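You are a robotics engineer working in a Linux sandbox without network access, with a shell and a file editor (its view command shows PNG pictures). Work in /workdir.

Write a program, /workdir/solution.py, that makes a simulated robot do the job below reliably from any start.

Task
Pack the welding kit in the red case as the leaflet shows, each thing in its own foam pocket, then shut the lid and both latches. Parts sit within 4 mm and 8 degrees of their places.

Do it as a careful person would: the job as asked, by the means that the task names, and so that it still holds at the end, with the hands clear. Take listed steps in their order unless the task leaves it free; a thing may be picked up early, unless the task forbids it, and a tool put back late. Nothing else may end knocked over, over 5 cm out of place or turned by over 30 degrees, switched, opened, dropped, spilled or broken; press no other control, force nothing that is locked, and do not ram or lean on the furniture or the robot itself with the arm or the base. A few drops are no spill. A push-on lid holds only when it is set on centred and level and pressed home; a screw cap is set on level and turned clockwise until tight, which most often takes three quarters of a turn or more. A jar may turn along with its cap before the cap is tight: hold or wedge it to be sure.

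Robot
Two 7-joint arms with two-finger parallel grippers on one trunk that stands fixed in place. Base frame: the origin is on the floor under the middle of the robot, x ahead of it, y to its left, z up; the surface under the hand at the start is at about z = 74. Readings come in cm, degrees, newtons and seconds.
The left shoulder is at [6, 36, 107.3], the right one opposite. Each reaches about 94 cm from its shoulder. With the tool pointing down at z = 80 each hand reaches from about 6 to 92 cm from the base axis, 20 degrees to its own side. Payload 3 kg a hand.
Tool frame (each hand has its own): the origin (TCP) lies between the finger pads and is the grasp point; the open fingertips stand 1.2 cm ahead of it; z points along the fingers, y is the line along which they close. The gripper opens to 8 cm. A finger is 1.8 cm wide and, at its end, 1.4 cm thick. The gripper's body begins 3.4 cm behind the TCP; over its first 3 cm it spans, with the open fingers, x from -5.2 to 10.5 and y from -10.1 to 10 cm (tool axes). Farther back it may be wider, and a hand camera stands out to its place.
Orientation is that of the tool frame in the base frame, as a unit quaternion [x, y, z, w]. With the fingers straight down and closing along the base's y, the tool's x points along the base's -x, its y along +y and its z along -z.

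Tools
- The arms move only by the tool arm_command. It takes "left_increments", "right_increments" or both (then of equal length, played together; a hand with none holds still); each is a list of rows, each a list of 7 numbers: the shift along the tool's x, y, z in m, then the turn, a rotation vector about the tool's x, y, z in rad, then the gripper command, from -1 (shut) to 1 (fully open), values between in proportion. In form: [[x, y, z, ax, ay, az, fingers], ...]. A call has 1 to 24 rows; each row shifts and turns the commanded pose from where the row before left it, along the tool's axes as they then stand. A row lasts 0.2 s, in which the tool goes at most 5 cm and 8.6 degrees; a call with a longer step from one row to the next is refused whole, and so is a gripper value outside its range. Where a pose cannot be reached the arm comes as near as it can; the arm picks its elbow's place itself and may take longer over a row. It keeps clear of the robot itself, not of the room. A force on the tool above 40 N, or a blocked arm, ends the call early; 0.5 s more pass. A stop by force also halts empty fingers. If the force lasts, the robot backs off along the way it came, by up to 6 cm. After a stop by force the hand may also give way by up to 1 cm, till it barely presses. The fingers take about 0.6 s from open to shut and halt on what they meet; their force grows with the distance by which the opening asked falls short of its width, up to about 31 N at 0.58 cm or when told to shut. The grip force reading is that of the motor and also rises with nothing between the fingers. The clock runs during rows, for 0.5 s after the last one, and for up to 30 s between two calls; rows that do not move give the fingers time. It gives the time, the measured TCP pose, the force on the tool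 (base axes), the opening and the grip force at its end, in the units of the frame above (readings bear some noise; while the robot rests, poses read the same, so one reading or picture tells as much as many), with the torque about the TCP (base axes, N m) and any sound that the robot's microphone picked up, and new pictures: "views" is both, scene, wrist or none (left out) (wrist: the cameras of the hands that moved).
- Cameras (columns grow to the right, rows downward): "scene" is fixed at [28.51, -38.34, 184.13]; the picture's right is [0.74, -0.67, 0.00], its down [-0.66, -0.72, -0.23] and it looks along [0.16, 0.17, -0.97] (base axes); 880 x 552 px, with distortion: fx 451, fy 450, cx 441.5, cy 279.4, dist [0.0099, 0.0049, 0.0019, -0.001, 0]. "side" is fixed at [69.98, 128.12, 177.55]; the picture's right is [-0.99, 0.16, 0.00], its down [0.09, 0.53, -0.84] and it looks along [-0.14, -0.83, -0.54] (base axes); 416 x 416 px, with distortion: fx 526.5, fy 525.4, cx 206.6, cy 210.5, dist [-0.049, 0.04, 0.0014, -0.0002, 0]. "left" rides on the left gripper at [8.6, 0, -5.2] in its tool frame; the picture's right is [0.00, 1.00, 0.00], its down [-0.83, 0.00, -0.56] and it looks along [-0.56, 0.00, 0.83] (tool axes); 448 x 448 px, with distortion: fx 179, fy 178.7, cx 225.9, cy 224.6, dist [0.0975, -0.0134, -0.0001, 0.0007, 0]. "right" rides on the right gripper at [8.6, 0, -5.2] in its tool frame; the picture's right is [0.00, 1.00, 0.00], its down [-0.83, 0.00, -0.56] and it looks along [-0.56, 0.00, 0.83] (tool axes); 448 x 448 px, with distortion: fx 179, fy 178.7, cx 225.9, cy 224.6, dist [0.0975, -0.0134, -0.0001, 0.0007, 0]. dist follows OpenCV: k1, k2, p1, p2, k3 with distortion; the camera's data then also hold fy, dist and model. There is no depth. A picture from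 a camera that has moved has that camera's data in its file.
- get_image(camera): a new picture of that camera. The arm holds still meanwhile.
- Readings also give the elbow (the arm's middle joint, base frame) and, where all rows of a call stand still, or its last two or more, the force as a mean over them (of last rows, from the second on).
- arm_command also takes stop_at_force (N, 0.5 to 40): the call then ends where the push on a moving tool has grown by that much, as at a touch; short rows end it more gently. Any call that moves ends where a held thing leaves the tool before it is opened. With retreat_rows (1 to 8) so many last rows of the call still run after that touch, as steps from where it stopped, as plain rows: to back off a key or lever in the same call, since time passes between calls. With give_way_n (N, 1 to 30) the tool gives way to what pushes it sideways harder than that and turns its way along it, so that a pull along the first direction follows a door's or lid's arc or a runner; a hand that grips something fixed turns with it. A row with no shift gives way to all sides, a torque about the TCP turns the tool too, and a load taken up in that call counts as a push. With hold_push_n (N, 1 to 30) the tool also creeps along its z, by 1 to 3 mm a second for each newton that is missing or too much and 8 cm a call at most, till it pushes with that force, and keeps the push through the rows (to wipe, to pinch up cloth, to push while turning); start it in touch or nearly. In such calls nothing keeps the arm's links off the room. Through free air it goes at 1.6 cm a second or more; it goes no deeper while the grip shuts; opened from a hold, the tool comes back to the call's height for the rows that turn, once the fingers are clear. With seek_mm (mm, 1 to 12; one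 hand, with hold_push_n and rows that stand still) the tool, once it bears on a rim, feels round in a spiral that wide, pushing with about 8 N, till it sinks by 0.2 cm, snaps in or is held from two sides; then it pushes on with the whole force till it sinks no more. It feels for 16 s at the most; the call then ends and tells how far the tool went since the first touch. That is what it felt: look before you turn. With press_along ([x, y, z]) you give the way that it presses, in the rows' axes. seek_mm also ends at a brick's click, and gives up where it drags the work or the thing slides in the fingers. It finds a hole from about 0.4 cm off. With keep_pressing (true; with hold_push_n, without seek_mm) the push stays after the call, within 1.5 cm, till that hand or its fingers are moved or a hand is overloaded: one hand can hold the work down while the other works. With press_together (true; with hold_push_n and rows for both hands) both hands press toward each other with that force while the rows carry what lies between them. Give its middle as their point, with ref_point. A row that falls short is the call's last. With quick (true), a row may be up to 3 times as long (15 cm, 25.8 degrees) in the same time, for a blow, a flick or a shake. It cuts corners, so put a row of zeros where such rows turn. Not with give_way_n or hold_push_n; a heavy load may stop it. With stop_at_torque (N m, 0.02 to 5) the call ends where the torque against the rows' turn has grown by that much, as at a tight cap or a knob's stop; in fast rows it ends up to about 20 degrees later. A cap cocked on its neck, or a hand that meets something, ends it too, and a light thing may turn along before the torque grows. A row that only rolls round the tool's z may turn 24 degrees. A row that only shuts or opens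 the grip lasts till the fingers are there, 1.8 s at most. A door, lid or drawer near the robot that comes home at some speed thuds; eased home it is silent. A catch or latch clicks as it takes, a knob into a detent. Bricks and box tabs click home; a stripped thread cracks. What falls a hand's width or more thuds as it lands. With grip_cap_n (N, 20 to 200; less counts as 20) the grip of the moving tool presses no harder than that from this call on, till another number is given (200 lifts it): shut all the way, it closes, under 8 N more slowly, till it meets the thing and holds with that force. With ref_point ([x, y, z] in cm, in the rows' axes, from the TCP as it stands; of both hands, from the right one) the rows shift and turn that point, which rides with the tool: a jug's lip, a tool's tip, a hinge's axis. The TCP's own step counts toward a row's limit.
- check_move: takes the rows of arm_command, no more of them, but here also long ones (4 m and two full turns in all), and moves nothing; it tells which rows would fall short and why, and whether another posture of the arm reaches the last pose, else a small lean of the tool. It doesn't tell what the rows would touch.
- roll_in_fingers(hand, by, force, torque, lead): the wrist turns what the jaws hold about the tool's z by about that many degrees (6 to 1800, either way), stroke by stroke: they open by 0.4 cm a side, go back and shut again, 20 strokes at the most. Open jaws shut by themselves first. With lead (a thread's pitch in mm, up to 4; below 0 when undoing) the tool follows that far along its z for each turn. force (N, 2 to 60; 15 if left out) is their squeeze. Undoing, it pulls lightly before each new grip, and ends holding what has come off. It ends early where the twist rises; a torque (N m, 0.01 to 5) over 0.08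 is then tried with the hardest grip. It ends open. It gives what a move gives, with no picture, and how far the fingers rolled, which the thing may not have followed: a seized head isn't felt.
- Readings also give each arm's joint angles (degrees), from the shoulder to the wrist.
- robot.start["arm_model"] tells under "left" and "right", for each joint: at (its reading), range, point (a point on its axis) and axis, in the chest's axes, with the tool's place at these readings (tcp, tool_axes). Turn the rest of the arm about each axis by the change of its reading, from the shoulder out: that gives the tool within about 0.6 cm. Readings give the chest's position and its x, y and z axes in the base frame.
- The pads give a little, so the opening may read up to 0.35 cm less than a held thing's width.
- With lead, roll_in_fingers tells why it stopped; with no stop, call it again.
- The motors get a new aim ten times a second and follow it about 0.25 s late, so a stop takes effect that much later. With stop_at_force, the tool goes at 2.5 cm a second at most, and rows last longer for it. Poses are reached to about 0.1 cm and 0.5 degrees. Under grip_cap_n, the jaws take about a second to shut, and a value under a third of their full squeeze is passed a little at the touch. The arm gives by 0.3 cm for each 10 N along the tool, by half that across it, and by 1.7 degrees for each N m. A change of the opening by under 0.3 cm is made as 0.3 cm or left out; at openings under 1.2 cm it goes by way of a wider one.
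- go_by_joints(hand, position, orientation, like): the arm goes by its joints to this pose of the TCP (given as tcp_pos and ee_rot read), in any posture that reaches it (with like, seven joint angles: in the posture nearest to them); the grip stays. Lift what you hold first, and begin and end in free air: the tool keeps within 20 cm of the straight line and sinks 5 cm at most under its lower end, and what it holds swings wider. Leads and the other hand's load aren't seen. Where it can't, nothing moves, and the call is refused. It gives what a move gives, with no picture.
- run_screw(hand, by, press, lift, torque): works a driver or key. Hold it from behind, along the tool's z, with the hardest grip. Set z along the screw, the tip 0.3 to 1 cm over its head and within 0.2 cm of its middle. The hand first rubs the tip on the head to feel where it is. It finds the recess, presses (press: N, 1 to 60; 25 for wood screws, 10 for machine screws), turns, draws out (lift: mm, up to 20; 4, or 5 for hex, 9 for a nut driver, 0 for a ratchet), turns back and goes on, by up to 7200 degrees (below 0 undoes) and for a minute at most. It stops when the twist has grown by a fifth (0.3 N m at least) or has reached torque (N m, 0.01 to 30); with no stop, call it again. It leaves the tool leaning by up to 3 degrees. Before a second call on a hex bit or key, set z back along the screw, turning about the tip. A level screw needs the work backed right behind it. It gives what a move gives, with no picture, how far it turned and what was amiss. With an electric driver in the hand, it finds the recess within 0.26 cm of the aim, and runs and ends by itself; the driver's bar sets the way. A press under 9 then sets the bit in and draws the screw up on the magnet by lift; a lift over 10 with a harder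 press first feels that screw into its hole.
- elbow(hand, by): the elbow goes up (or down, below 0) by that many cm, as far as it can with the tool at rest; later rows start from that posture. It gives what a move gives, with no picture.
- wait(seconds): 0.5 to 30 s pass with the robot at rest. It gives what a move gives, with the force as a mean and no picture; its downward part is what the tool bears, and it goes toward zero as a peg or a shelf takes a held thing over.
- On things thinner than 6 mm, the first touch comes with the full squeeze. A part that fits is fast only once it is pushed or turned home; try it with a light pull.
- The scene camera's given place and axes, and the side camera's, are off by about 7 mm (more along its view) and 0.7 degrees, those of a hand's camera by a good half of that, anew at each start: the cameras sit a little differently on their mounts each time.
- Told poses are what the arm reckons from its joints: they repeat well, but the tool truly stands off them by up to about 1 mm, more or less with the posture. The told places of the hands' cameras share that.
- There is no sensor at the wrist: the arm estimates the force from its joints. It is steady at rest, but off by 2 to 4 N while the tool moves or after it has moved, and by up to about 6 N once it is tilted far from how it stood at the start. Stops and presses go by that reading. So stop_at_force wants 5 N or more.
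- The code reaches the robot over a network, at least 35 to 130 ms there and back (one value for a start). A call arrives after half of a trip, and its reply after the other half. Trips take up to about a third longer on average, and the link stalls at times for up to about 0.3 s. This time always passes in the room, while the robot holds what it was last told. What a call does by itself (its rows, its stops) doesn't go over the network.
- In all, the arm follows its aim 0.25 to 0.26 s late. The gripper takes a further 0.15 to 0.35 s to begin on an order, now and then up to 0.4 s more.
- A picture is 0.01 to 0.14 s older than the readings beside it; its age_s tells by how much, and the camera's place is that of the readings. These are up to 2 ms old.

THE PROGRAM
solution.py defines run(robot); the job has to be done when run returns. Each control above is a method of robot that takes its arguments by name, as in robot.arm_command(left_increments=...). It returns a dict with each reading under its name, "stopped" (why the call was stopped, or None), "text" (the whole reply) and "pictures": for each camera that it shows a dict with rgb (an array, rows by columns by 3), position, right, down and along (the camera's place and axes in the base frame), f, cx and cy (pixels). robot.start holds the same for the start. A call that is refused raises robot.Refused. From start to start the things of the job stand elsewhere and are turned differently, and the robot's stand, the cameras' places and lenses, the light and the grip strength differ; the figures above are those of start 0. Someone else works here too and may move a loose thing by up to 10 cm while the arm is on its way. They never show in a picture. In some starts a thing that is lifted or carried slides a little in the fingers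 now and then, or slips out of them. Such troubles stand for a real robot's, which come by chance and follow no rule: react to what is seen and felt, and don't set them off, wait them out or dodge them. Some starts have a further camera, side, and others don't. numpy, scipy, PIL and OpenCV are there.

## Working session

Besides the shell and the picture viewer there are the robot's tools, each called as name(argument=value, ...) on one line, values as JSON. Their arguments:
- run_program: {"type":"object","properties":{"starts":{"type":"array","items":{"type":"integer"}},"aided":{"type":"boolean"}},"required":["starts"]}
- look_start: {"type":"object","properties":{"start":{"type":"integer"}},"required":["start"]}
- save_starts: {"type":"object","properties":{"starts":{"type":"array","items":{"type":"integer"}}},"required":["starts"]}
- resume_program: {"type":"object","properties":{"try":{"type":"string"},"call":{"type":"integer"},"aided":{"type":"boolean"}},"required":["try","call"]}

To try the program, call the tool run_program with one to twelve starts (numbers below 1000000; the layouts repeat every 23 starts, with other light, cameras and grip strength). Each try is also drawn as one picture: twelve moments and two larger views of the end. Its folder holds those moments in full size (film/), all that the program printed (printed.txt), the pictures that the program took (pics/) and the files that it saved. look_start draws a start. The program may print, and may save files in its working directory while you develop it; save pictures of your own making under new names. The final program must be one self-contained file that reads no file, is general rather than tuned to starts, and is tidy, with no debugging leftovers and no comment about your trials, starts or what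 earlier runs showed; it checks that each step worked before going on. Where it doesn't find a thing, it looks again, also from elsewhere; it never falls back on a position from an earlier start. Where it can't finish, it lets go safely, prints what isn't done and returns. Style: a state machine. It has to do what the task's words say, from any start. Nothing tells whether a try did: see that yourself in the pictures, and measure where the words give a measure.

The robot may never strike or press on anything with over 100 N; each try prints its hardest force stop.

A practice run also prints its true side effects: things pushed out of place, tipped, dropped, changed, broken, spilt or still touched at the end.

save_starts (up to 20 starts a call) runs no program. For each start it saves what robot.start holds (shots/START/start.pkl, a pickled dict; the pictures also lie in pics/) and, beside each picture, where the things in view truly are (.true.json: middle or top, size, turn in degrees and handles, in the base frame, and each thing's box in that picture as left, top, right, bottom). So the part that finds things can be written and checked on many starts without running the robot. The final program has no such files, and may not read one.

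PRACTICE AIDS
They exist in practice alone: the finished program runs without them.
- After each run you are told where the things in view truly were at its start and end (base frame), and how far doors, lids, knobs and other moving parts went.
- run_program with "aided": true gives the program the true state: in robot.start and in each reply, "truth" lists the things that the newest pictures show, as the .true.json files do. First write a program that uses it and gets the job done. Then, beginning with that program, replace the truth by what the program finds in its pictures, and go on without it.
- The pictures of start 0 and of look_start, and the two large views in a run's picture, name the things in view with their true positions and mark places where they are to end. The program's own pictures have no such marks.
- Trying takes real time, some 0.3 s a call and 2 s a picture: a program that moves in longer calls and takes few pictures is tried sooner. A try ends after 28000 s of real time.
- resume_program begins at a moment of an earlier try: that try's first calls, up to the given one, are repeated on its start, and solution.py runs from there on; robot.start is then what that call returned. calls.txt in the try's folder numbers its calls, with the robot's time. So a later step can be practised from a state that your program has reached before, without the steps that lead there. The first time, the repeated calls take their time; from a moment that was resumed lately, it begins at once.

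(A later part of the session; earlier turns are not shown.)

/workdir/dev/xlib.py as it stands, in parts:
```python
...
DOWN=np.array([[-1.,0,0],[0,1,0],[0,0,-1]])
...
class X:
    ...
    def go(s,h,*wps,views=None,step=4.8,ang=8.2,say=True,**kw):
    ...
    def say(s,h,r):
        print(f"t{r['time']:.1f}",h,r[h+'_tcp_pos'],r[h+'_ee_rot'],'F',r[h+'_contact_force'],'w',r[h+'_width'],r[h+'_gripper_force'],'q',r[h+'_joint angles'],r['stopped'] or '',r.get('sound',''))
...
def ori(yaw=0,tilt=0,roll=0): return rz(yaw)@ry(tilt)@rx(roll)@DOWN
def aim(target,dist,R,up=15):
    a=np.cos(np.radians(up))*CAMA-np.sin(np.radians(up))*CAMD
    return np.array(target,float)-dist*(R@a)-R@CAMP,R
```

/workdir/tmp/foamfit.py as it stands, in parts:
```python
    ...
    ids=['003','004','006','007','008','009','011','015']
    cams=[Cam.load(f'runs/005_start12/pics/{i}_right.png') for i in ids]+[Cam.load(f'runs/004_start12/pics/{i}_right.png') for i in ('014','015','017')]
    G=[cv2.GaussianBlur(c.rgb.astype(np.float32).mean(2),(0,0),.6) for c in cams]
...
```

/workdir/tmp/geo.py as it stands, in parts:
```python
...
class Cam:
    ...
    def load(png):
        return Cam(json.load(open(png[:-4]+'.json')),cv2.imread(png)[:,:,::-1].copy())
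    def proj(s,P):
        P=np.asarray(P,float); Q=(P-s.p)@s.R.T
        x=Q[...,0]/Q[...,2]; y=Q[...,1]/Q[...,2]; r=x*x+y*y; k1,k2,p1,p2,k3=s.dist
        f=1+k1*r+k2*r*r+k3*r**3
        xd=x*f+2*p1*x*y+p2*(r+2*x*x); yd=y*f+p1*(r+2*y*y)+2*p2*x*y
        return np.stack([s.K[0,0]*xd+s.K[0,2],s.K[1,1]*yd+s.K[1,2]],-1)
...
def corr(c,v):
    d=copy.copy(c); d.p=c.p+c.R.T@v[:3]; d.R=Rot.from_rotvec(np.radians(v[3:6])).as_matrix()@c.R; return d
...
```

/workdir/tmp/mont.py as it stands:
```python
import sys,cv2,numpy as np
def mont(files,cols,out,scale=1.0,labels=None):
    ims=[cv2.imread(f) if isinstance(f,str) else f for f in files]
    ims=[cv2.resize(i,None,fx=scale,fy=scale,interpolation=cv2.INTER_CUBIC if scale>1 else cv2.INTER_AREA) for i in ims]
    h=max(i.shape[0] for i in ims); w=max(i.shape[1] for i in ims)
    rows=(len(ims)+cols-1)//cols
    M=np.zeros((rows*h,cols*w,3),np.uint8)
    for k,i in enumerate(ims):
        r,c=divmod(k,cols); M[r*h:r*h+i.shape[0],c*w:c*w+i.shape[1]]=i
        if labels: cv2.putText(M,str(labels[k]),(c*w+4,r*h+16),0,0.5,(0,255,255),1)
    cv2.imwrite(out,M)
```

```bash
cd /workdir
cat > tmp/foamcal.py <<'E'
import sys; sys.path.insert(0,'/workdir/tmp')
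from geo import *; from mont import *
from scipy.optimize import least_squares
from scipy.ndimage import map_coordinates
CIR=[(2.98,16.055,1.5),(2.98,12.25,1.5),(-3.23,15.845,1.638),(-3.23,10.54,1.94),(-3.225,4.433,2.343),(-8.632,15.84,1.638),(-8.632,10.535,1.94),(-8.627,4.433,2.343),(2.185,-12.785,.39),(2.185,-14.988,.39),(2.185,-17.19,.39)]
def rect(u0,u1,v0,v1): return [(u1,v1),(u1,v0),(u0,v0),(u0,v1)]
POL=[rect(-10.71,-.54,-1.85,-.08),rect(-3.085,-.96,-12.335,-4.21),rect(-9.88,-7.755,-12.335,-4.21),rect(5.01,10.18,-17.58,-12.4),
[(-1.74,-15.39),(-1.74,-17.16),(-9.09,-17.16),(-9.09,-15.39),(-5.88,-15.39),(-5.88,-4.87),(-4.99,-4.87),(-4.99,-15.39)],
[(9.9,18.22),(9.9,11.07),(10.41,11.07),(10.41,8.95),(10.81,8.95),(10.81,3.9),(9.92,3.9),(9.92,-7.86),(8.86,-7.86),(8.86,-11.26),(3.51,-11.26),(3.51,-9.76),(.46,-9.76),(.46,2.91),(3.81,2.91),(3.81,-7.78),(6.05,-7.78),(6.05,3.9),(.19,3.9),(.19,10.33),(5.56,10.33),(5.56,11.07),(6.07,11.07),(6.07,18.22)]]
P=[];N=[]
for x,y,r in CIR:
    n=max(10,int(r*20)); a=np.arange(n)*2*np.pi/n; d=np.c_[np.cos(a),np.sin(a)]; P.append([x,y]+r*d);N.append(d)
for p in POL:
    p=np.array(p)
    for a,b in zip(p,np.roll(p,-1,0)):
        L=np.linalg.norm(b-a)
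        if L<.8: continue
        t=(b-a)/L; s=np.arange(.25,L-.2,.3); P.append(a+s[:,None]*t); N.append(np.tile([-t[1],t[0]],(len(s),1)))
Q=np.vstack(P);N=np.vstack(N)
def world(P,pose):
    c,s=np.cos(np.radians(pose[3])),np.sin(np.radians(pose[3]))
    return np.c_[pose[0]+c*P[:,0]-s*P[:,1],pose[1]+s*P[:,0]+c*P[:,1],pose[2]+(P[:,2] if P.shape[1]>2 else np.zeros(len(P)))]
def cal(cams,pose,fix=False):
    G=[cv2.GaussianBlur(c.rgb.astype(np.float32).mean(2),(0,0),.6) for c in cams]; x=np.r_[np.zeros(6),pose]; pose0=np.array(pose)
    for it,rng in enumerate((6,4,3,2,1.5)):
        v,pose=x[:6],x[6:]; M=[]
        for c,g in zip(cams,G):
            c=corr(c,v); W=world(Q,pose); uv=c.proj(W); T=np.c_[-N[:,1],N[:,0]]
            t=c.proj(world(Q+T*.01,pose))-uv; t/=np.linalg.norm(t,axis=1)[:,None]; nn=np.c_[t[:,1],-t[:,0]]
            nn*=np.sign(((c.proj(world(Q+N*.01,pose))-uv)*nn).sum(1))[:,None]
            s=np.arange(-rng-.75,rng+.76,.25); pr=0
            for o in(-1,0,1): S=uv[:,None]+s[None,:,None]*nn[:,None]+o*t[:,None]; pr=pr+map_coordinates(g,[S[...,1],S[...,0]],order=3)/3
            d=pr[:,4:]-pr[:,:-4]; sc=s[2:-2]; k=d[:,1:-1].argmax(1)+1; r=np.arange(len(k)); a,b,e=d[r,k-1],d[r,k],d[r,k+1]
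            ok=(b>a)&(b>e)&(b>3)&(uv[:,1]<275)&(uv.min(1)>6)&(uv[:,0]<442)&((W-c.p)@c.R[2]>3)
            pos=sc[k]+.25*.5*(a-e)/(a-2*b+e-1e-9); M.append((ok,(uv+pos[:,None]*nn)[ok],nn[ok]))
        def res(x):
            return np.concatenate([((corr(c,x[:6]).proj(world(Q[ok],x[6:]))-m)*nn).sum(1)/.3 for c,(ok,m,nn) in zip(cams,M)]+[(x[6:]-pose0)*(3000 if fix else .1),x[:6]*3])
        r=least_squares(res,x,loss='soft_l1'); x=r.x
    print(sum(m[0].sum() for m in M),np.median(abs(r.fun))*.3,x.round(3)); return x
POSE12=[46.679,-9.084,76.171,-0.177]
VR=np.array([-.162,-.044,.155,.269,-.009,-.001])
if __name__=='__main__':
    cams=[Cam.load(f'runs/005_start12/pics/{i}_left.png') for i in ('033','035','036','041','045')]
    cal(cams,POSE12,True); cal(cams,POSE12)
E
python3 tmp/foamcal.py
```

```text
2278 0.18581084593810782 [-0.491  0.392 -1.007  0.162 -0.228  0.18  46.678 -9.084 76.171 -0.177]
2005 0.1291379954004082 [-0.187  0.861 -0.693  0.487 -0.236  0.198 46.981 -9.642 76.75  -0.085]
```

```bash
cd /workdir; sed -i 's/enumerate((6,4,3,2,1.5))/enumerate((10,10,8,6,6,4,4,3,3,2,1.5))/; s/uv\[:,1\]<275/uv[:,1]<265/' tmp/foamcal.py; python3 tmp/foamcal.py; python3 - <<'E'
import sys; sys.path.insert(0,'/workdir/tmp')
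from mont import *
ims=[]
for i in range(8):
    for h in('left','right'):
        ims.append(cv2.imread(f'/workdir/shots/{i}/pics/000_{h}.png')[255:365,90:360])
mont(ims,4,'/workdir/tmp/a.png',1.6)
E
```

```text
2261 0.18687021125590014 [-0.488  0.393 -1.007  0.161 -0.225  0.184 46.678 -9.084 76.171 -0.177]
2270 0.1338529797518903 [-6.5100e-01  2.1400e-01 -1.0430e+00  4.7200e-01 -3.0000e-01  1.6200e-01
  4.6571e+01 -9.1160e+00  7.6233e+01 -4.2000e-02]
```

View /workdir/tmp/a.png

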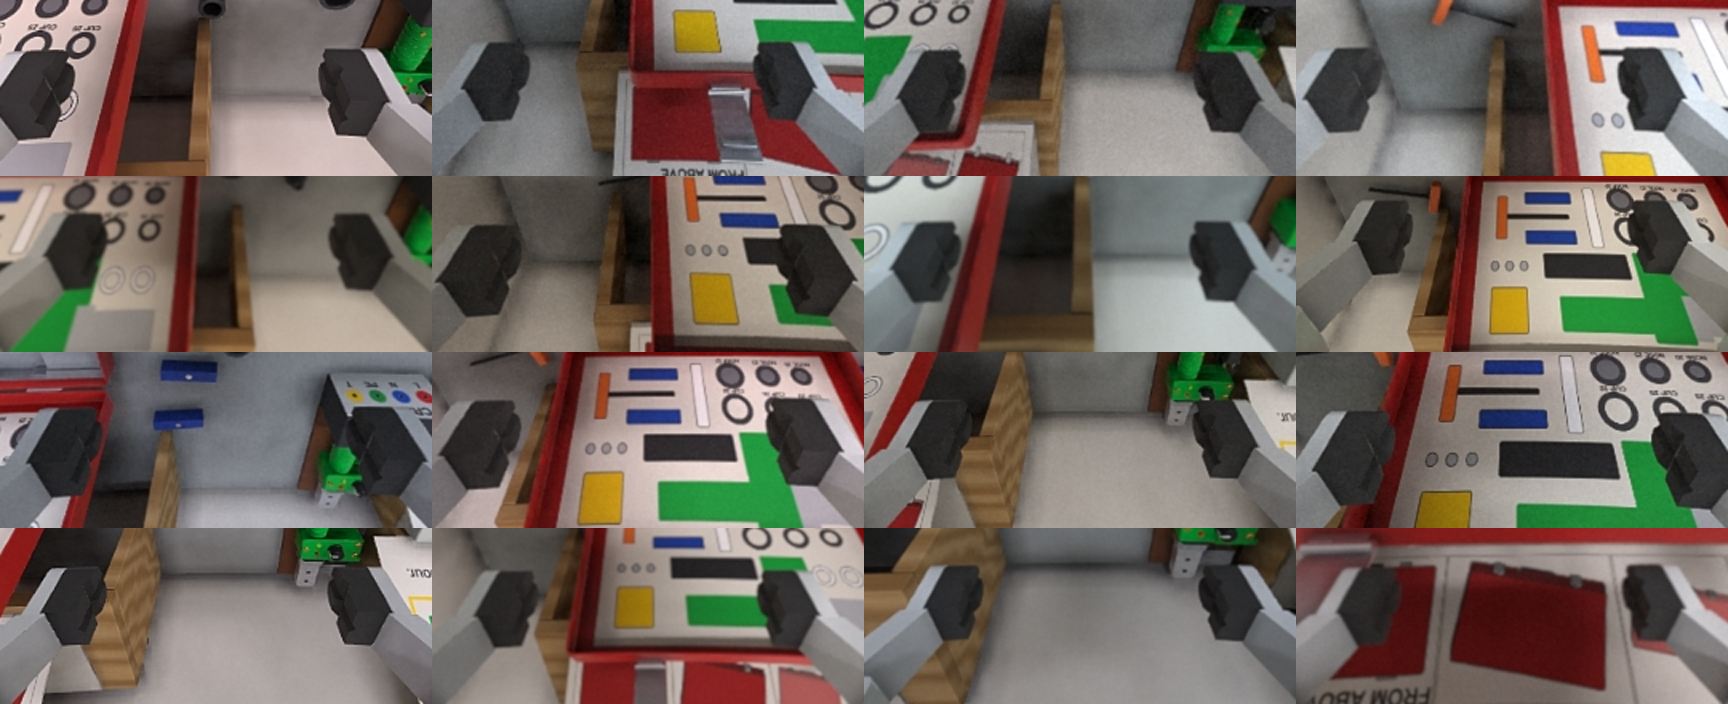

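```bash
cd /workdir; cat > tmp/ov.py <<'E'
import sys; sys.path.insert(0,'/workdir/tmp')
from foamcal import *
def box(lo,hi,T=None):
    import itertools
    V=np.array(list(itertools.product(*zip(lo,hi))),float)
    if T is not None: V=T(V)
    return [(V[i],V[j]) for i in range(8) for j in range(i) if bin(i^j).count('1')==1]
def draw(c,segs,pose,crop=None,sc=2,col=(0,255,255)):
    x0,y0,x1,y1=crop or (0,0,c.rgb.shape[1],c.rgb.shape[0])
    im=cv2.resize(c.rgb[y0:y1,x0:x1,::-1],None,fx=sc,fy=sc,interpolation=cv2.INTER_CUBIC)
    for a,b in segs:
        W=world(a+np.linspace(0,1,30)[:,None]*(b-a),pose); Qc=(W-c.p)@c.R.T; ok=(Qc[:,2]>1)&(np.hypot(Qc[:,0],Qc[:,1])/Qc[:,2]<1.8)
        uv=((c.proj(W)-[x0,y0]+.5)*sc-.5)
        for k in range(29):
            if ok[k] and ok[k+1] and k%2==0: cv2.line(im,tuple((uv[k]*16).astype(int)),tuple((uv[k+1]*16).astype(int)),col,1,cv2.LINE_AA,4)
    return im
def lidT(ang,h=(12.0,0,1.0)):
    R=Rot.from_euler('y',ang,degrees=True).as_matrix(); h=np.array(h); return lambda V:(V-h)@R.T+h
def R_(run,i): return corr(Cam.load(f'/workdir/runs/{run}/pics/{i:03d}_right.png'),VR)
def tocase(P,pose=POSE12):
    c,s=np.cos(np.radians(pose[3])),np.sin(np.radians(pose[3])); d=P-pose[:3]; return np.array([c*d[0]+s*d[1],-s*d[0]+c*d[1],d[2]])
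E
cat > tmp/t4.py <<'E'
from ov import *
a='004_start12';b='005_start12'
ims=[]
for r,i,cr in ((a,3,(160,20,448,220)),(a,9,(0,70,288,270)),(a,11,(0,60,288,260)),(b,27,(0,40,288,240))):
    im=draw(R_(r,i),[],POSE12,cr,3)
    for x in range((cr[0]//20+1)*20,cr[2],20): cv2.putText(im,str(x),((x-cr[0])*3-10,12),0,.4,(0,255,255)); cv2.line(im,((x-cr[0])*3+1,14),((x-cr[0])*3+1,20),(0,255,255))
    ims.append(im)
mont(ims,2,'/workdir/tmp/a.png')
E
cd tmp; python3 t4.py
```

```text
(no output)
```

View /workdir/tmp/a.png

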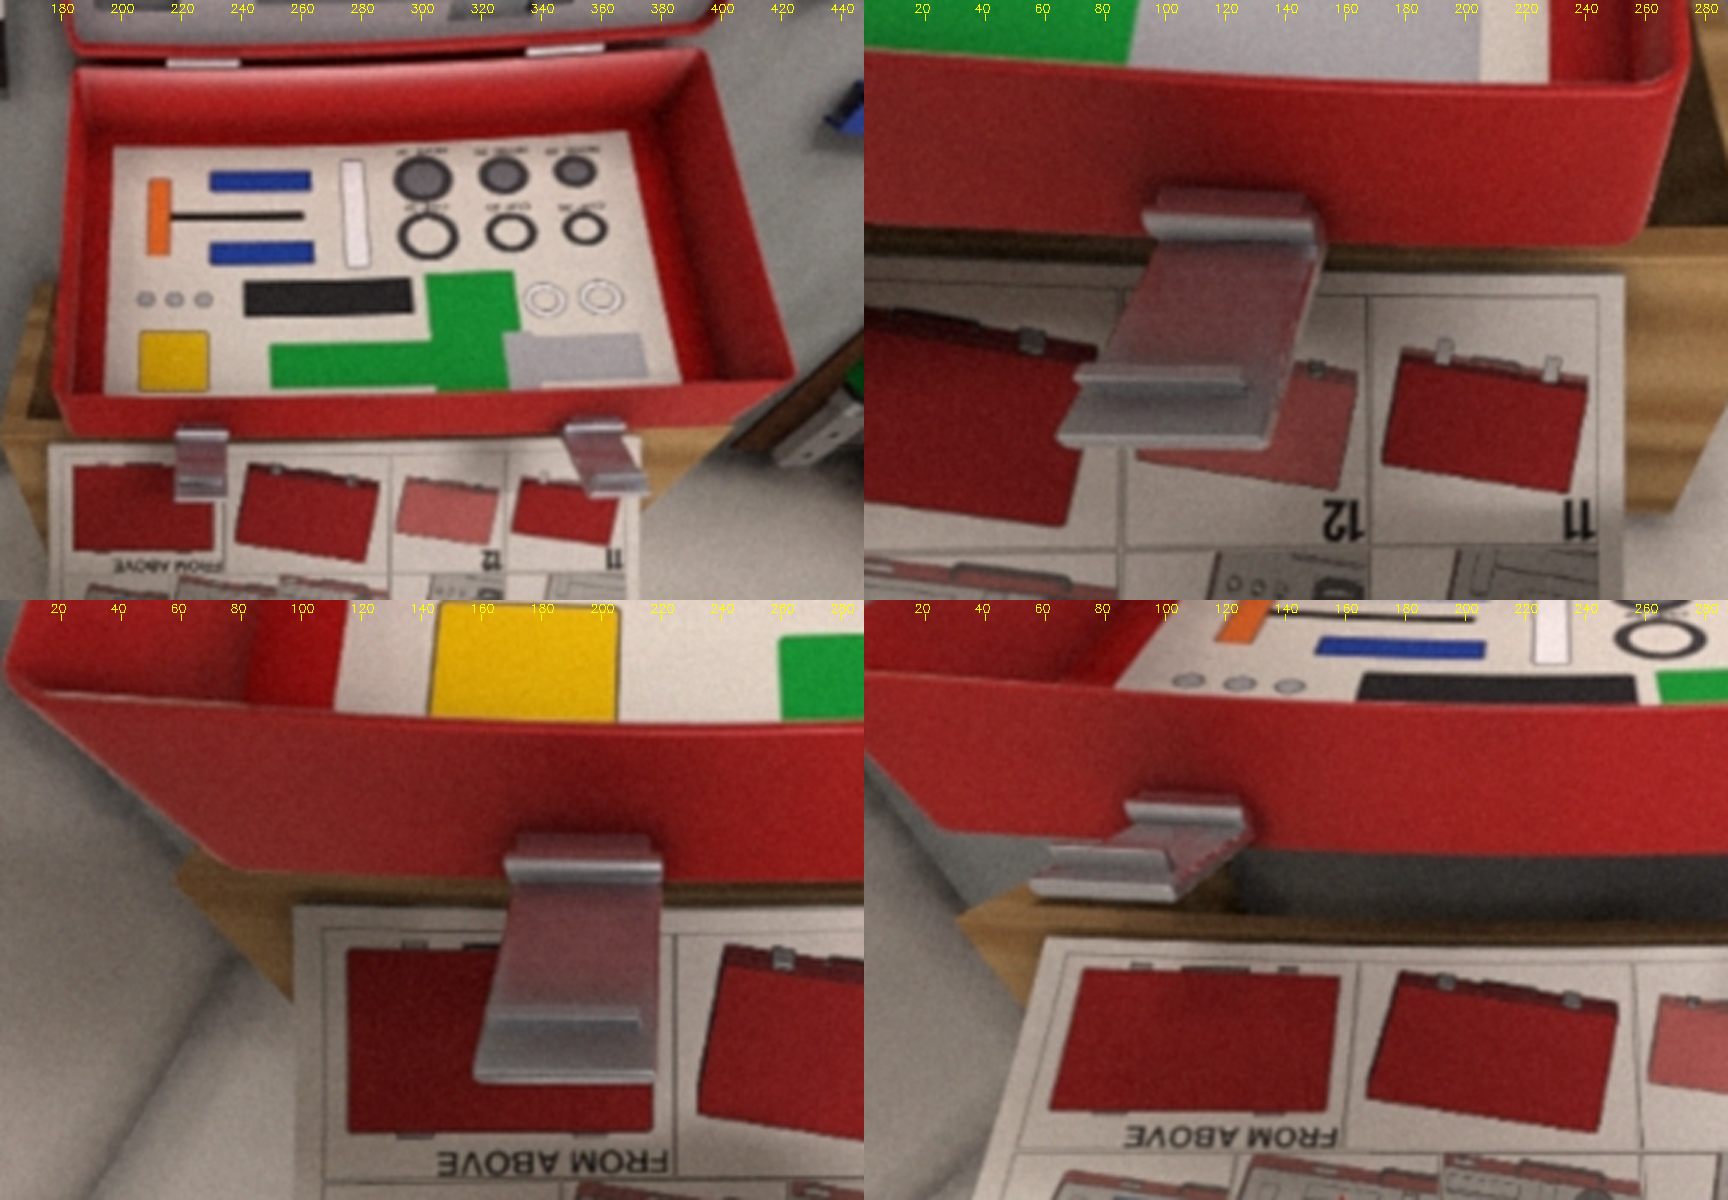

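```bash
cd /workdir/tmp; cat > t5.py <<'E'
from ov import *
a='004_start12';b='005_start12'
c3,c9,c11,c27=R_(a,3),R_(a,9),R_(a,11),R_(b,27)
f3=lambda x,y:(c3,(160+x/3-.33,20+y/3-.33)); f9=lambda x,y:(c9,((x-864)/3-.33,70+y/3-.33)); f11=lambda x,y:(c11,(x/3-.33,60+(y-600)/3-.33)); f27=lambda x,y:(c27,((x-864)/3-.33,40+(y-600)/3-.33))
def T(n,*o):
    P=tri(o); print(n,tocase(P).round(2),[np.linalg.norm(c.proj(P)-uv).round(1) for c,uv in o])
T('lid outer top corner R',f3(72,435),f11(230,870),f27(940,830))
T('lid rim top corner R',f3(55,390),f11(12,685))
T('lid rim top corner L',f3(795,376),f9(1688,78))
T('lid outer top corner L',f3(738,420),f9(1640,240))
T('latch R tip -y',f3(174,499),f11(474,1078),f27(1032,888))
T('latch R tip +y',f3(227,498),f11(655,1078),f27(1180,893))
T('latch R hinge -y',f3(176,436),f11(504,866),f27(1126,808))
T('latch R hinge +y',f3(229,435),f11(662,868),f27(1245,815))
T('latch L tip -y',f3(588,495),f9(1057,440))
T('latch L tip +y',f3(648,493),f9(1270,442))
T('latch L hinge +y',f3(627,425),f9(1318,230))
T('hook R -y',f11(490,1015),f27(1048,848))
T('stand top front R',f3(2,435),f11(175,878),f27(957,917))
T('leaflet low R',f3(49,445),f11(293,906),f27(1046,937))
T('leaflet low L',f3(640,438),f9(1624,274))
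T('map TR',f3(113,147),(R_(a,14),(1476-1344,623-448)))
T('map TL',f3(627,131),(R_(a,14),(1679-1344,621-448)))
ims=[]
segs=box([-11.9,-19.4,-2.18],[11.9,19.4,1.0])+box([-11.9,-19.4,1],[11.9,19.4,5.6],lidT(105,(12.1,0,1)))
VL=np.array([-.49,.393,-1.007,.161,-.225,.184])
for c in (R_(a,3),R_(a,15),R_(b,9),R_(b,24),corr(Cam.load(f'/workdir/runs/{b}/pics/040_left.png'),VL),corr(Cam.load(f'/workdir/runs/{b}/pics/041_left.png'),VL)):
    ims.append(draw(c,segs,POSE12,(0,0,448,300),2))
mont(ims,2,'a.png')
E
python3 t5.py
```

```text
lid outer top corner R [ 21.6  -18.84  23.17] [np.float64(0.4), np.float64(1.2), np.float64(1.0)]
lid rim top corner R [ 18.04 -18.99  23.87] [np.float64(0.1), np.float64(0.3)]
lid rim top corner L [18.06 19.28 23.87] [np.float64(0.4), np.float64(1.3)]
lid outer top corner L [20.93 19.06 23.73] [np.float64(0.3), np.float64(0.8)]
latch R tip -y [ 20.94 -12.44  28.92] [np.float64(0.3), np.float64(0.2), np.float64(0.9)]
latch R tip +y [20.96 -9.46 28.83] [np.float64(0.4), np.float64(1.3), np.float64(1.9)]
latch R hinge -y [ 20.37 -12.43  24.5 ] [np.float64(0.6), np.float64(1.4), np.float64(0.7)]
latch R hinge +y [20.4  -9.36 24.43] [np.float64(0.4), np.float64(1.2), np.float64(0.4)]
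latch L tip -y [20.88  9.54 28.96] [np.float64(0.4), np.float64(1.4)]
latch L tip +y [20.99 12.57 28.86] [np.float64(0.2), np.float64(0.6)]
latch L hinge +y [20.32 12.71 24.45] [np.float64(0.1), np.float64(0.2)]
hook R -y [ 20.32 -12.15  28.12] [np.float64(0.2), np.float64(0.1)]
stand top front R [ 26.19 -25.5   17.98] [np.float64(0.4), np.float64(1.1), np.float64(0.5)]
leaflet low R [ 26.71 -22.16  18.4 ] [np.float64(0.2), np.float64(0.1), np.float64(0.3)]
leaflet low L [26.46 19.85 18.5 ] [np.float64(0.7), np.float64(1.3)]
map TR [ 15.9  -17.06   1.76] [np.float64(0.4), np.float64(0.5)]
map TL [15.98 17.45  1.41] [np.float64(1.1), np.float64(1.2)]
```

View /workdir/tmp/a.png

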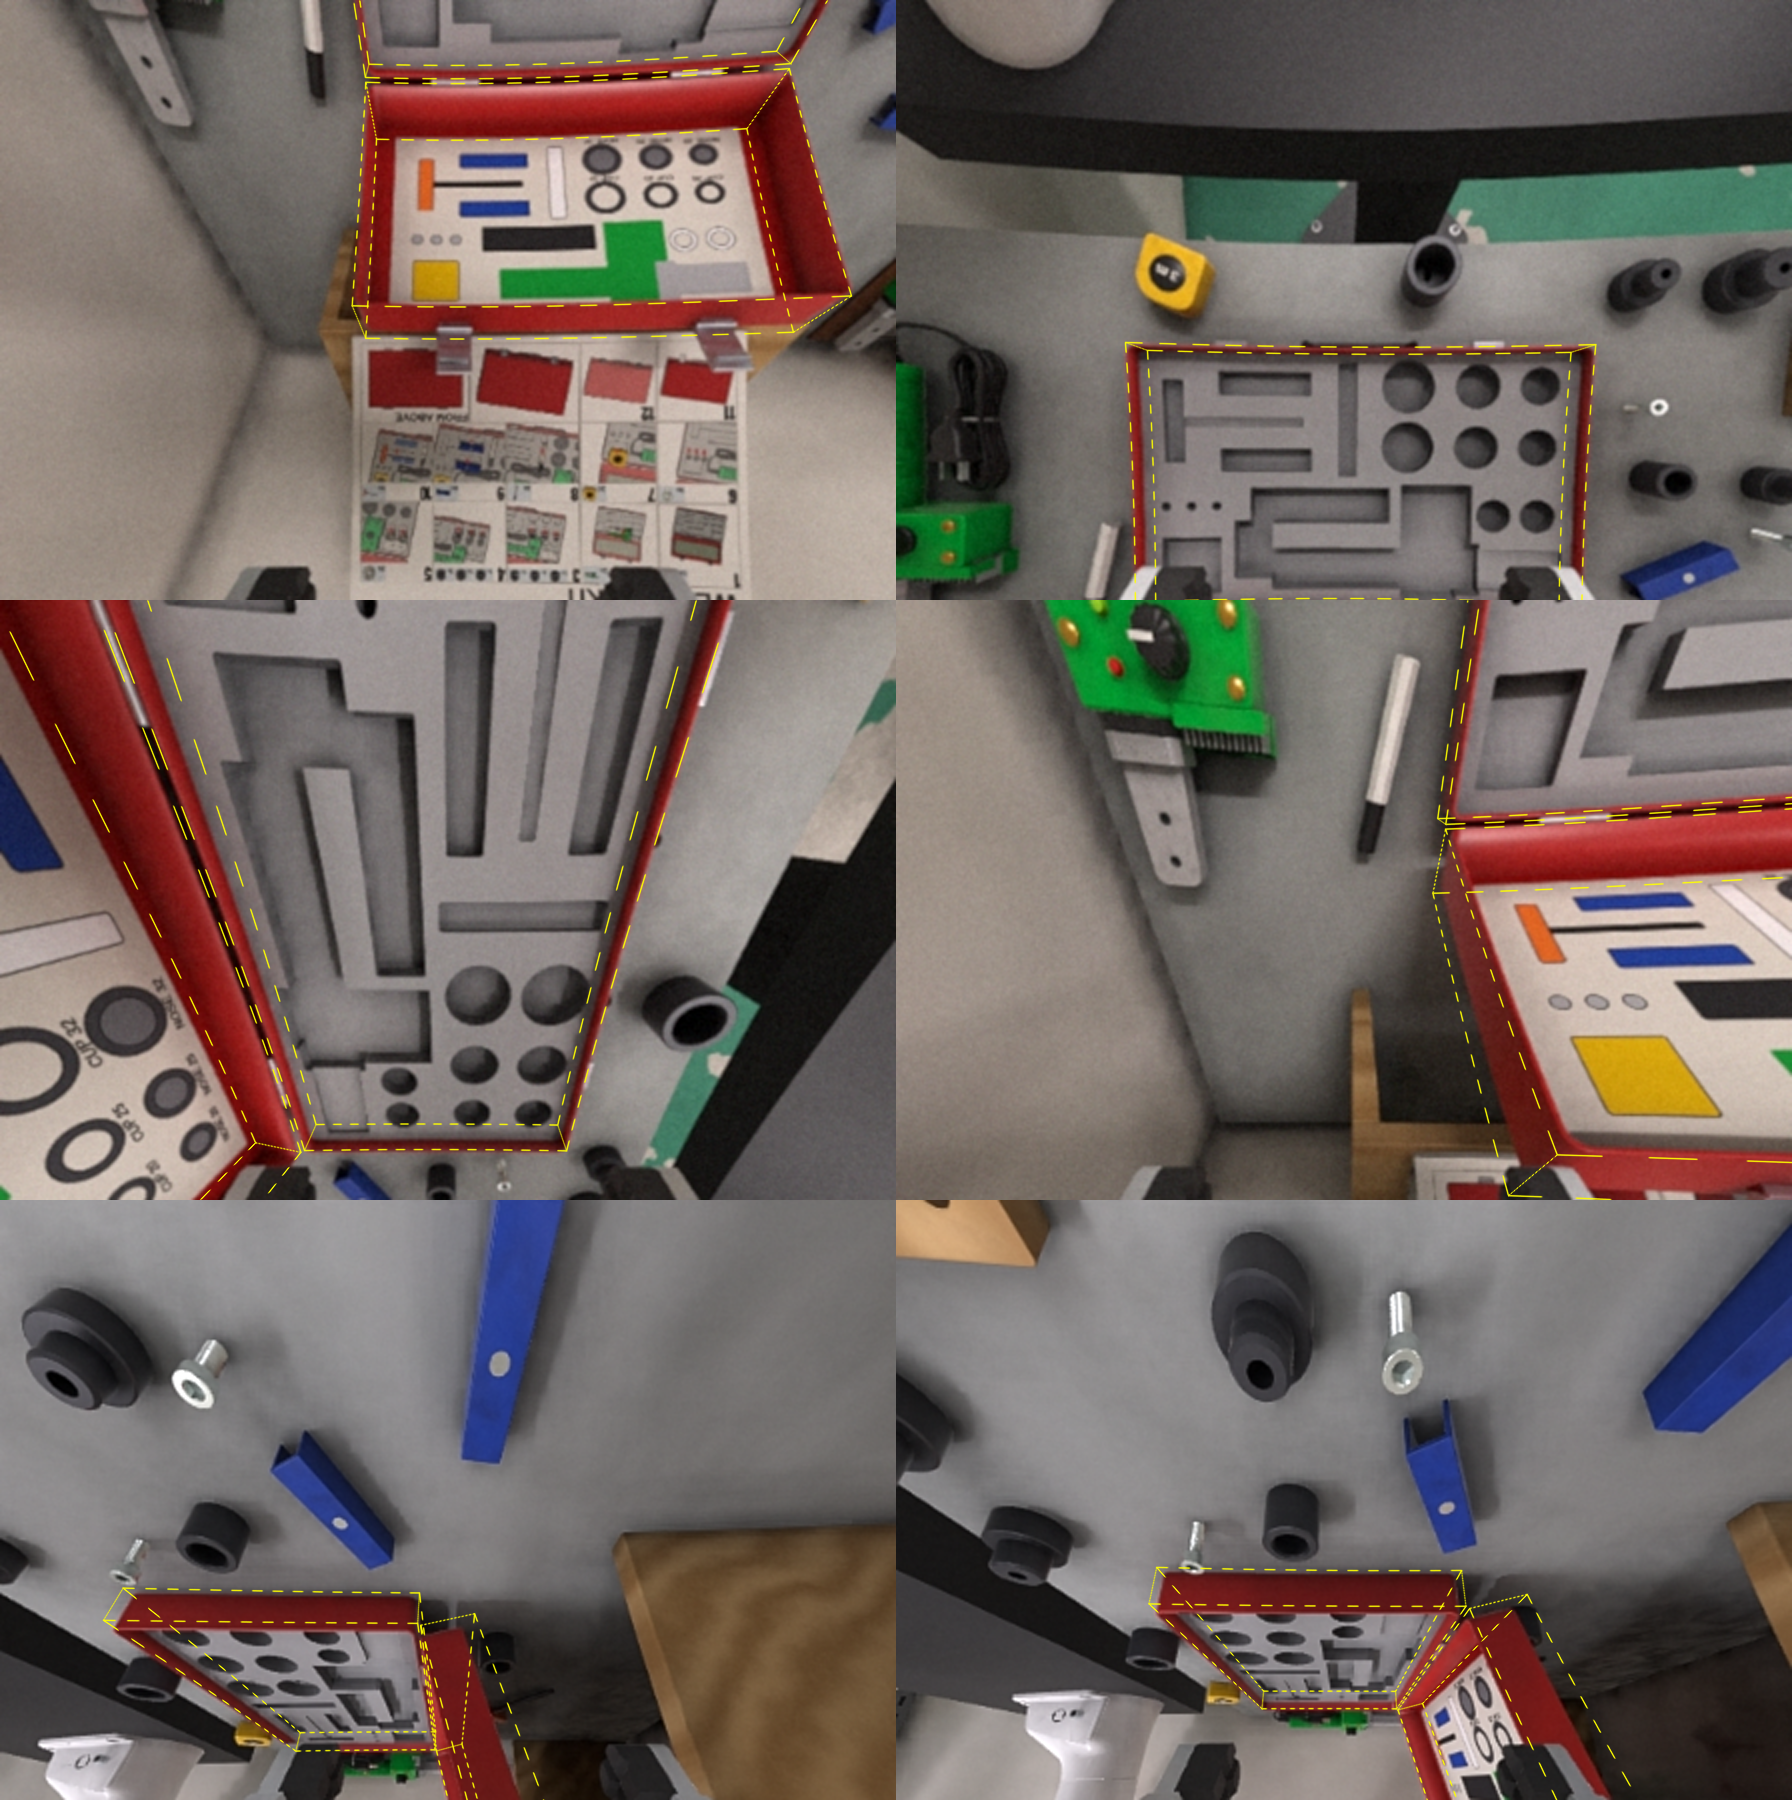

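```bash
cd /workdir/tmp; cat > t6.py <<'E'
from ov import *
import json
a='004_start12';b='005_start12'
def T(n,*o):
    P=tri([(c,np.array(uv,float)) for c,uv in o]); print(n,tocase(P).round(2),[np.linalg.norm(c.proj(P)-uv).round(1) for c,uv in o])
T('leaflet top R',(R_(a,3),(176,304)),(R_(a,5),(561-448,322)))
T('leaflet top L',(R_(a,3),(376,311)),(R_(a,7),(1595-1344,321)),(R_(a,6),(1267-896,327)))
T('stand top front L',(R_(a,6),(1322-896,41)),(R_(a,7),(1650-1344,48)),(R_(a,9),(312,600-448)))
T('stand top back L',(R_(a,7),(1640-1344,182)),(R_(a,9),(272,687-448)))
print('stand foot R',tocase(R_(b,24).onz(np.array([(1360-896)/2,(989-600)/2]),74)))
print('room corner',tocase(R_(b,24).onz(np.array([(1213-896)/2,(1122-600)/2]),74)),tocase(R_(a,3).onz(np.array([265/2,345/2]),74)),tocase(R_(b,24).onz(np.array([(1080-896)/2,(790-600)/2]),74)))
print('table front',tocase(R_(a,15).onz(np.array([(1300-896)/2,241/2]),74)))
# case position in all starts from the scene picture
out={}
def pts():
    s=np.linspace(-1,1,40); P=[np.c_[np.full(40,-11.55),s*19,np.ones(40)],np.c_[s*11.5,np.full(40,19.05),np.ones(40)],np.c_[s*11.5,np.full(40,-19.05),np.ones(40)]]
    L=lidT(105,(12,0,1)); P+= [L(np.c_[np.full(40,-11.7),s*19,np.full(40,h)]) for h in(1.5,4.3)]+[L(np.c_[s*11.5,np.full(40,v),np.full(40,1.3)]) for v in(-19,19)]
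    return np.vstack(P)
P=pts()
for i in range(23):
    c=Cam.load(f'/workdir/shots/{i}/pics/000_scene.png'); f=c.rgb.astype(np.float32); m=cv2.GaussianBlur((f[...,0]>1.7*f[...,1:].max(2)+5).astype(np.float32),(0,0),1)
    g=np.mgrid[32:64:.4,-42:2:.4].reshape(2,-1).T; W=P[None]+np.c_[g,np.full(len(g),76.18)][:,None]; uv=c.proj(W).astype(np.float32)
    s=cv2.remap(m,uv[...,0],uv[...,1],1).mean(1); out[i]=g[s.argmax()].round(1).tolist()
print(out); json.dump(out,open('case0.json','w'))
im=np.full((900,1300,3),255,np.uint8); F=lambda u,v:(int((62-v)*11),int((40-u)*11))
cv2.rectangle(im,F(-11.7,19.2),F(11.7,-19.2),(0,0,255),2); cv2.rectangle(im,F(11.7,19.2),F(21.6,-19.2),(0,0,255),1); cv2.rectangle(im,F(26.2,24),F(45,-25.5),(0,100,150),1)
for k in range(-50,61,10): cv2.putText(im,str(k),F(-26,k),0,.5,(0,0,0)); cv2.putText(im,str(k),F(k,62),0,.5,(0,0,0))
for i in range(23):
    for x in json.load(open(f'/workdir/shots/{i}/pics/000_scene.true.json'))['things']:
        u,v=np.array(x['centre'][:2])-out[i]; n=x['name']
        col=(0,160,0) if 'welder' in n else (200,0,0) if 'foot' in n else (0,200,230) if 'tape' in n else (200,0,200) if 'marker' in n else (0,120,255) if 'key' in n else (200,200,0) if 'bolt' in n else (170,170,170) if 'coupler' in n else (0,0,0)
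        if 'die' in n and 'key' not in n or 'coupler' in n: cv2.circle(im,F(u,v),int(x['size'][0]*5.5),col,1)
        else:
            cv2.polylines(im,[np.int32([F(*p) for p in cv2.boxPoints(((u,v),x['size'][:2],x['yaw']))])],True,col,1)
        if u>12 and abs(v)<32 or 'welder' in n: cv2.putText(im,str(i),F(u,v),0,.4,col)
cv2.imwrite('a.png',im[:760])
E
python3 t6.py
```

```text
leaflet top R [ 42.87 -22.19  44.27] [np.float64(0.6), np.float64(1.1)]
leaflet top L [41.63 20.04 44.76] [np.float64(0.7), np.float64(1.7), np.float64(1.9)]
stand top front L [26.18 25.99 17.44] [np.float64(1.2), np.float64(1.0), np.float64(0.1)]
stand top back L [42.48 27.7  20.75] [np.float64(14.4), np.float64(15.5)]
stand foot R [ 26.50976283 -25.09148926  -2.171     ]
room corner [ 47.44902078 -45.4059007   -2.171     ] [ 47.86884388 -46.09981187  -2.171     ] [ 10.49845326 -45.82710087  -2.171     ]
table front [-21.59249998  -5.30021353  -2.171     ]
{0: [44.8, -17.6], 1: [56.0, -18.8], 2: [57.2, -19.2], 3: [57.2, -8.4], 4: [58.0, -8.8], 5: [47.2, -8.0], 6: [55.6, -8.4], 7: [46.0, -7.2], 8: [55.6, -17.2], 9: [53.6, -12.8], 10: [56.0, -7.2], 11: [56.4, -19.6], 12: [46.4, -8.8], 13: [46.8, -27.6], 14: [46.8, -10.4], 15: [56.4, -8.4], 16: [52.0, -12.4], 17: [46.4, -8.8], 18: [51.6, -22.8], 19: [52.4, -16.0], 20: [49.2, -33.6], 21: [55.2, -10.0], 22: [58.0, -20.4]}
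```

View /workdir/tmp/a.png

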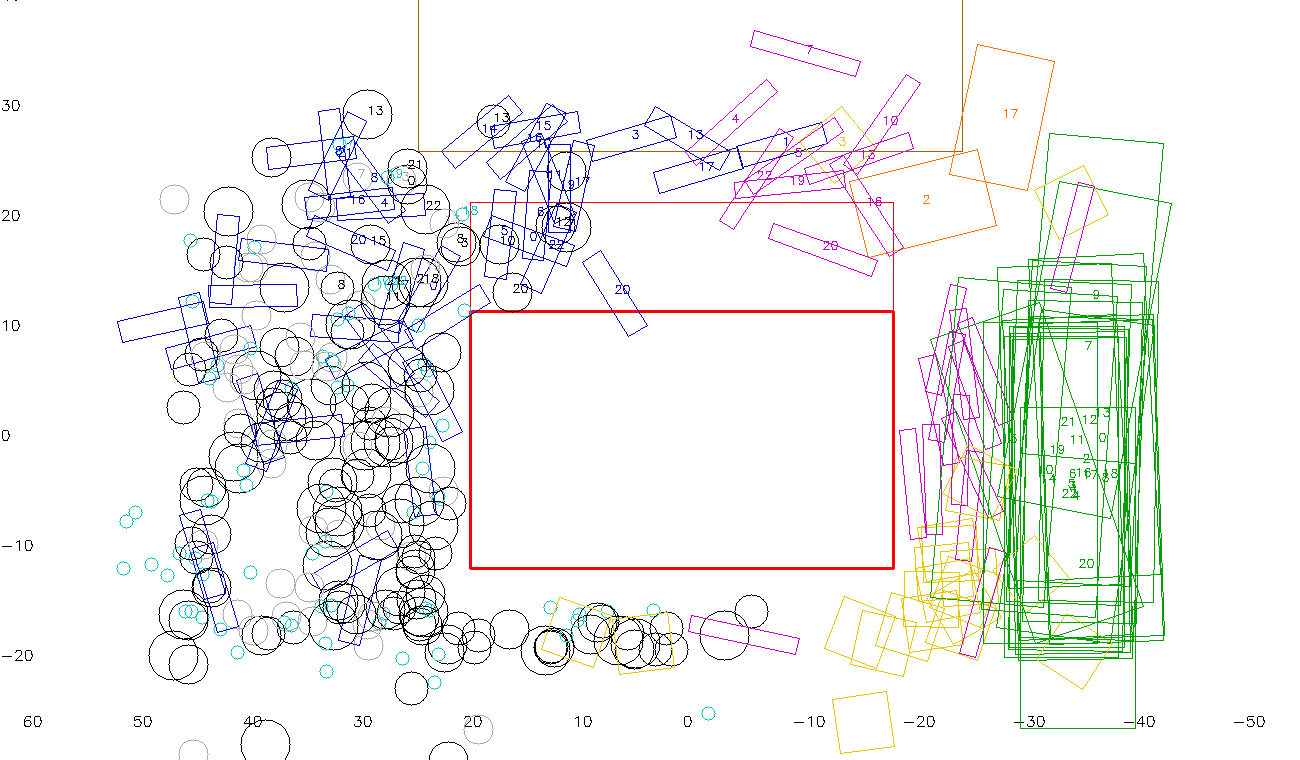

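```bash
cd /workdir
cat > dev/e3.py <<'E'
def run(robot):
    x=X(robot); C=np.array([46.679,-9.084,76.171])
    x.go('left',([45,45,115],DOWN))
    x.go('right',([45,-25,105],DOWN))
    for k in range(6):
        r=robot.arm_command(right_increments=[[0.0004,0,0,0,0,0,1]]); x.last.update(r); x.say('right',r)
    for k in range(3):
        r=robot.arm_command(right_increments=[[0,0,0,0,0,0,1]]); x.last.update(r); x.say('right',r)
    for k in range(4):
        r=robot.arm_command(right_increments=[[0,0,0.01,0,0,0,1]]); x.last.update(r); x.say('right',r)
    def v(h,t,d,R,tag,up=15):
        x.go(h,aim(t,d,R,up),views='wrist',say=False); print(tag,x.last[h+'_tcp_pos'],x.last['stopped'],'q',x.last[h+'_joint angles'])
    v('right',[47,-41,77],26,ori(0,18),'welder')
    v('right',[54,-41,77],18,ori(0,15),'welder')
    v('right',[42,-41,77],18,ori(0,15),'welder')
    v('right',[53,-44,77],20,ori(-90,0),'welder')
    v('right',[43,-44,77],20,ori(-90,0),'welder')
    x.go('right',([50,-20,112],ori(0)))
    x.go('right',(C+[14,3.5,36],ori(90,0,-10)),views='both')
    print(x.pose('right')[1].round(2))
E
cat dev/xlib.py dev/e3.py > solution.py
```

```text
(no output)
```

run_program(starts=[12])

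```text
start 12: the program ran to its end; ended at 27 s after 22 calls; force stops 0; side effects: none; picture: runs/006_start12/film.png
truly, at the start (base frame, cm): finished welder with tied flex middle [47.9, -45.1, 76.9], turned 177.0 degrees; small cup die middle [46.1, 17.6, 75.5], turned -43.0 degrees; small nose die middle [46.6, 26.8, 75.7], turned -76.0 degrees; medium cup die middle [65.9, 2.7, 75.6], turned -102.0 degrees; medium nose die middle [29.5, 14.8, 75.8], turned -57.0 degrees; large cup die middle [28.2, -3.0, 75.7], turned -119.0 degrees; large nose die middle [29.5, 22.9, 75.9], turned -77.0 degrees; die bolt middle [39.8, 15.6, 75.6], turned -143.0 degrees; die bolt middle [51.1, 26.7, 75.6], turned -108.0 degrees; die bolt middle [29.2, 33.2, 75.6], turned 171.0 degrees; white trial coupler middle [68.3, 37.3, 75.7], turned -166.0 degrees; white trial coupler middle [54.0, 34.5, 75.7], turned 6.0 degrees; blue stand foot middle [54.6, 19.6, 75.1], turned 117.0 degrees; blue stand foot middle [63.2, 27.4, 75.1], turned -97.0 degrees; yellow tape measure middle [28.9, -25.0, 75.3], turned -111.0 degrees; pipe marker middle [55.5, -32.8, 74.7], turned -103.0 degrees
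truly, at the end (base frame, cm): finished welder with tied flex middle [47.9, -45.1, 76.9], turned 177.0 degrees; small cup die middle [46.1, 17.6, 75.5], turned -43.0 degrees; small nose die middle [46.6, 26.8, 75.7], turned -76.0 degrees; medium cup die middle [65.9, 2.7, 75.6], turned -102.0 degrees; medium nose die middle [29.5, 14.8, 75.8], turned -57.0 degrees; large cup die middle [28.2, -3.0, 75.7], turned -119.0 degrees; large nose die middle [29.5, 22.9, 75.9], turned -77.0 degrees; die bolt middle [39.8, 15.6, 75.6], turned -143.0 degrees; die bolt middle [51.1, 26.7, 75.6], turned -108.0 degrees; die bolt middle [29.2, 33.2, 75.6], turned 171.0 degrees; white trial coupler middle [68.3, 37.3, 75.7], turned -166.0 degrees; white trial coupler middle [54.0, 34.5, 75.7], turned 6.0 degrees; blue stand foot middle [54.6, 19.6, 75.1], turned 117.0 degrees; blue stand foot middle [63.2, 27.4, 75.1], turned -97.0 degrees; yellow tape measure middle [28.9, -25.0, 75.3], turned -111.0 degrees; pipe marker middle [55.5, -32.8, 74.7], turned -103.0 degrees
 right [44.96, -25.03, 104.97] [0.001, 1.0, 0.0, 0.001] F [0.1, -1.1, -1.1] w 8.0 0.0 q [9.8, -23.6, 5.7, 146.4, 2.7, 57.1, 13.7]  
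t4.9 right [44.96, -25.03, 104.96] [0.001, 1.0, 0.0, 0.0] F [0.1, -1.1, -1.1] w 8.0 0.1 q [9.8, -23.6, 5.7, 146.4, 2.7, 57.1, 13.7]  
t5.6 right [44.91, -25.06, 104.94] [0.001, 1.0, 0.0, 0.0] F [-0.1, -0.9, -1.4] w 8.0 0.1 q [9.8, -23.8, 5.7, 146.6, 2.7, 57.1, 13.7]  
t6.4 right [44.85, -24.98, 104.95] [0.001, 1.0, 0.0, 0.0] F [0.2, -1.3, -1.1] w 8.0 0.1 q [9.8, -23.9, 5.8, 146.6, 2.8, 57.2, 13.8]  
t7.4 right [44.85, -24.98, 104.96] [0.001, 1.0, 0.0, 0.0] F [0.2, -1.3, -1.1] w 8.0 0.0 q [9.8, -23.9, 5.8, 146.6, 2.8, 57.2, 13.8]  
t8.2 right [44.76, -25.05, 104.96] [0.001, 1.0, 0.0, 0.001] F [0.1, -1.0, -0.7] w 8.0 0.0 q [9.8, -24.1, 5.7, 146.8, 2.8, 57.2, 13.7]  
t9.0 right [44.76, -25.04, 104.96] [0.001, 1.0, 0.0, 0.0] F [0.1, -1.0, -0.7] w 8.0 0.0 q [9.8, -24.0, 5.7, 146.7, 2.8, 57.2, 13.7]  
t9.8 right [44.76, -25.04, 104.96] [0.001, 1.0, 0.0, 0.0] F [0.1, -1.0, -0.7] w 8.0 0.0 q [9.8, -24.0, 5.7, 146.7, 2.8, 57.2, 13.7]  
t10.6 right [44.76, -25.04, 104.96] [0.001, 1.0, 0.0, 0.0] F [0.1, -1.1, -0.7] w 8.0 0.0 q [9.8, -24.0, 5.7, 146.7, 2.8, 57.2, 13.7]  
t11.3 right [44.78, -25.03, 104.02] [0.001, 1.0, 0.0, 0.001] F [0.4, -1.9, 0.3] w 8.0 0.2 q [9.8, -23.3, 5.8, 147.6, 2.8, 55.6, 13.7]  
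t12.1 right [44.77, -25.02, 102.99] [0.001, 1.0, 0.0, 0.0] F [-1.0, -0.6, 0.3] w 8.0 0.2 q [9.8, -22.5, 5.9, 148.5, 2.8, 53.9, 13.7]  
t12.9 right [44.8, -25.03, 101.99] [0.001, 1.0, 0.0, 0.0] F [0.7, -1.3, 0.6] w 8.0 0.0 q [9.8, -21.6, 6.0, 149.3, 2.8, 52.2, 13.8]  
t13.7 right [44.76, -25.04, 100.98] [0.001, 1.0, 0.0, 0.0] F [-0.2, -0.7, 0.5] w 8.0 0.2 q [9.8, -20.6, 6.1, 150.1, 2.8, 50.4, 13.8]  
welder [53.01, -41.07, 95.36] None q [0.0, 6.1, -5.7, 126.9, -1.1, 65.0, -5.2]
welder [59.68, -40.94, 87.69] None q [-0.1, 22.0, -5.0, 117.2, 0.4, 56.1, -5.2]
welder [47.57, -41.03, 87.63] None q [-0.4, 5.3, -6.0, 142.5, -1.3, 46.9, -5.6]
welder [52.97, -45.95, 90.69] None q [0.4, 4.2, -12.2, 141.1, 1.1, 34.8, 77.9]
welder [43.05, -46.05, 90.69] None q [-2.3, -10.5, -13.7, 158.8, -4.5, 31.5, 77.7]
t24.6 right [49.88, -19.92, 112.03] [-0.003, 1.0, -0.001, -0.002] F [0.2, -1.5, -0.2] w 8.0 0.0 q [23.7, -15.7, -3.3, 128.3, -1.0, 67.6, 20.6]  
t27.4 right [60.73, -5.65, 112.21] [0.704, -0.704, 0.063, -0.063] F [-1.5, -0.7, 0.2] w 8.0 0.0 q [29.7, 6.9, 0.6, 104.7, -6.0, 59.7, -57.0]  
[[ 0.   -0.98  0.18]
 [-1.    0.    0.  ]
 [ 0.   -0.18 -0.98]]
```

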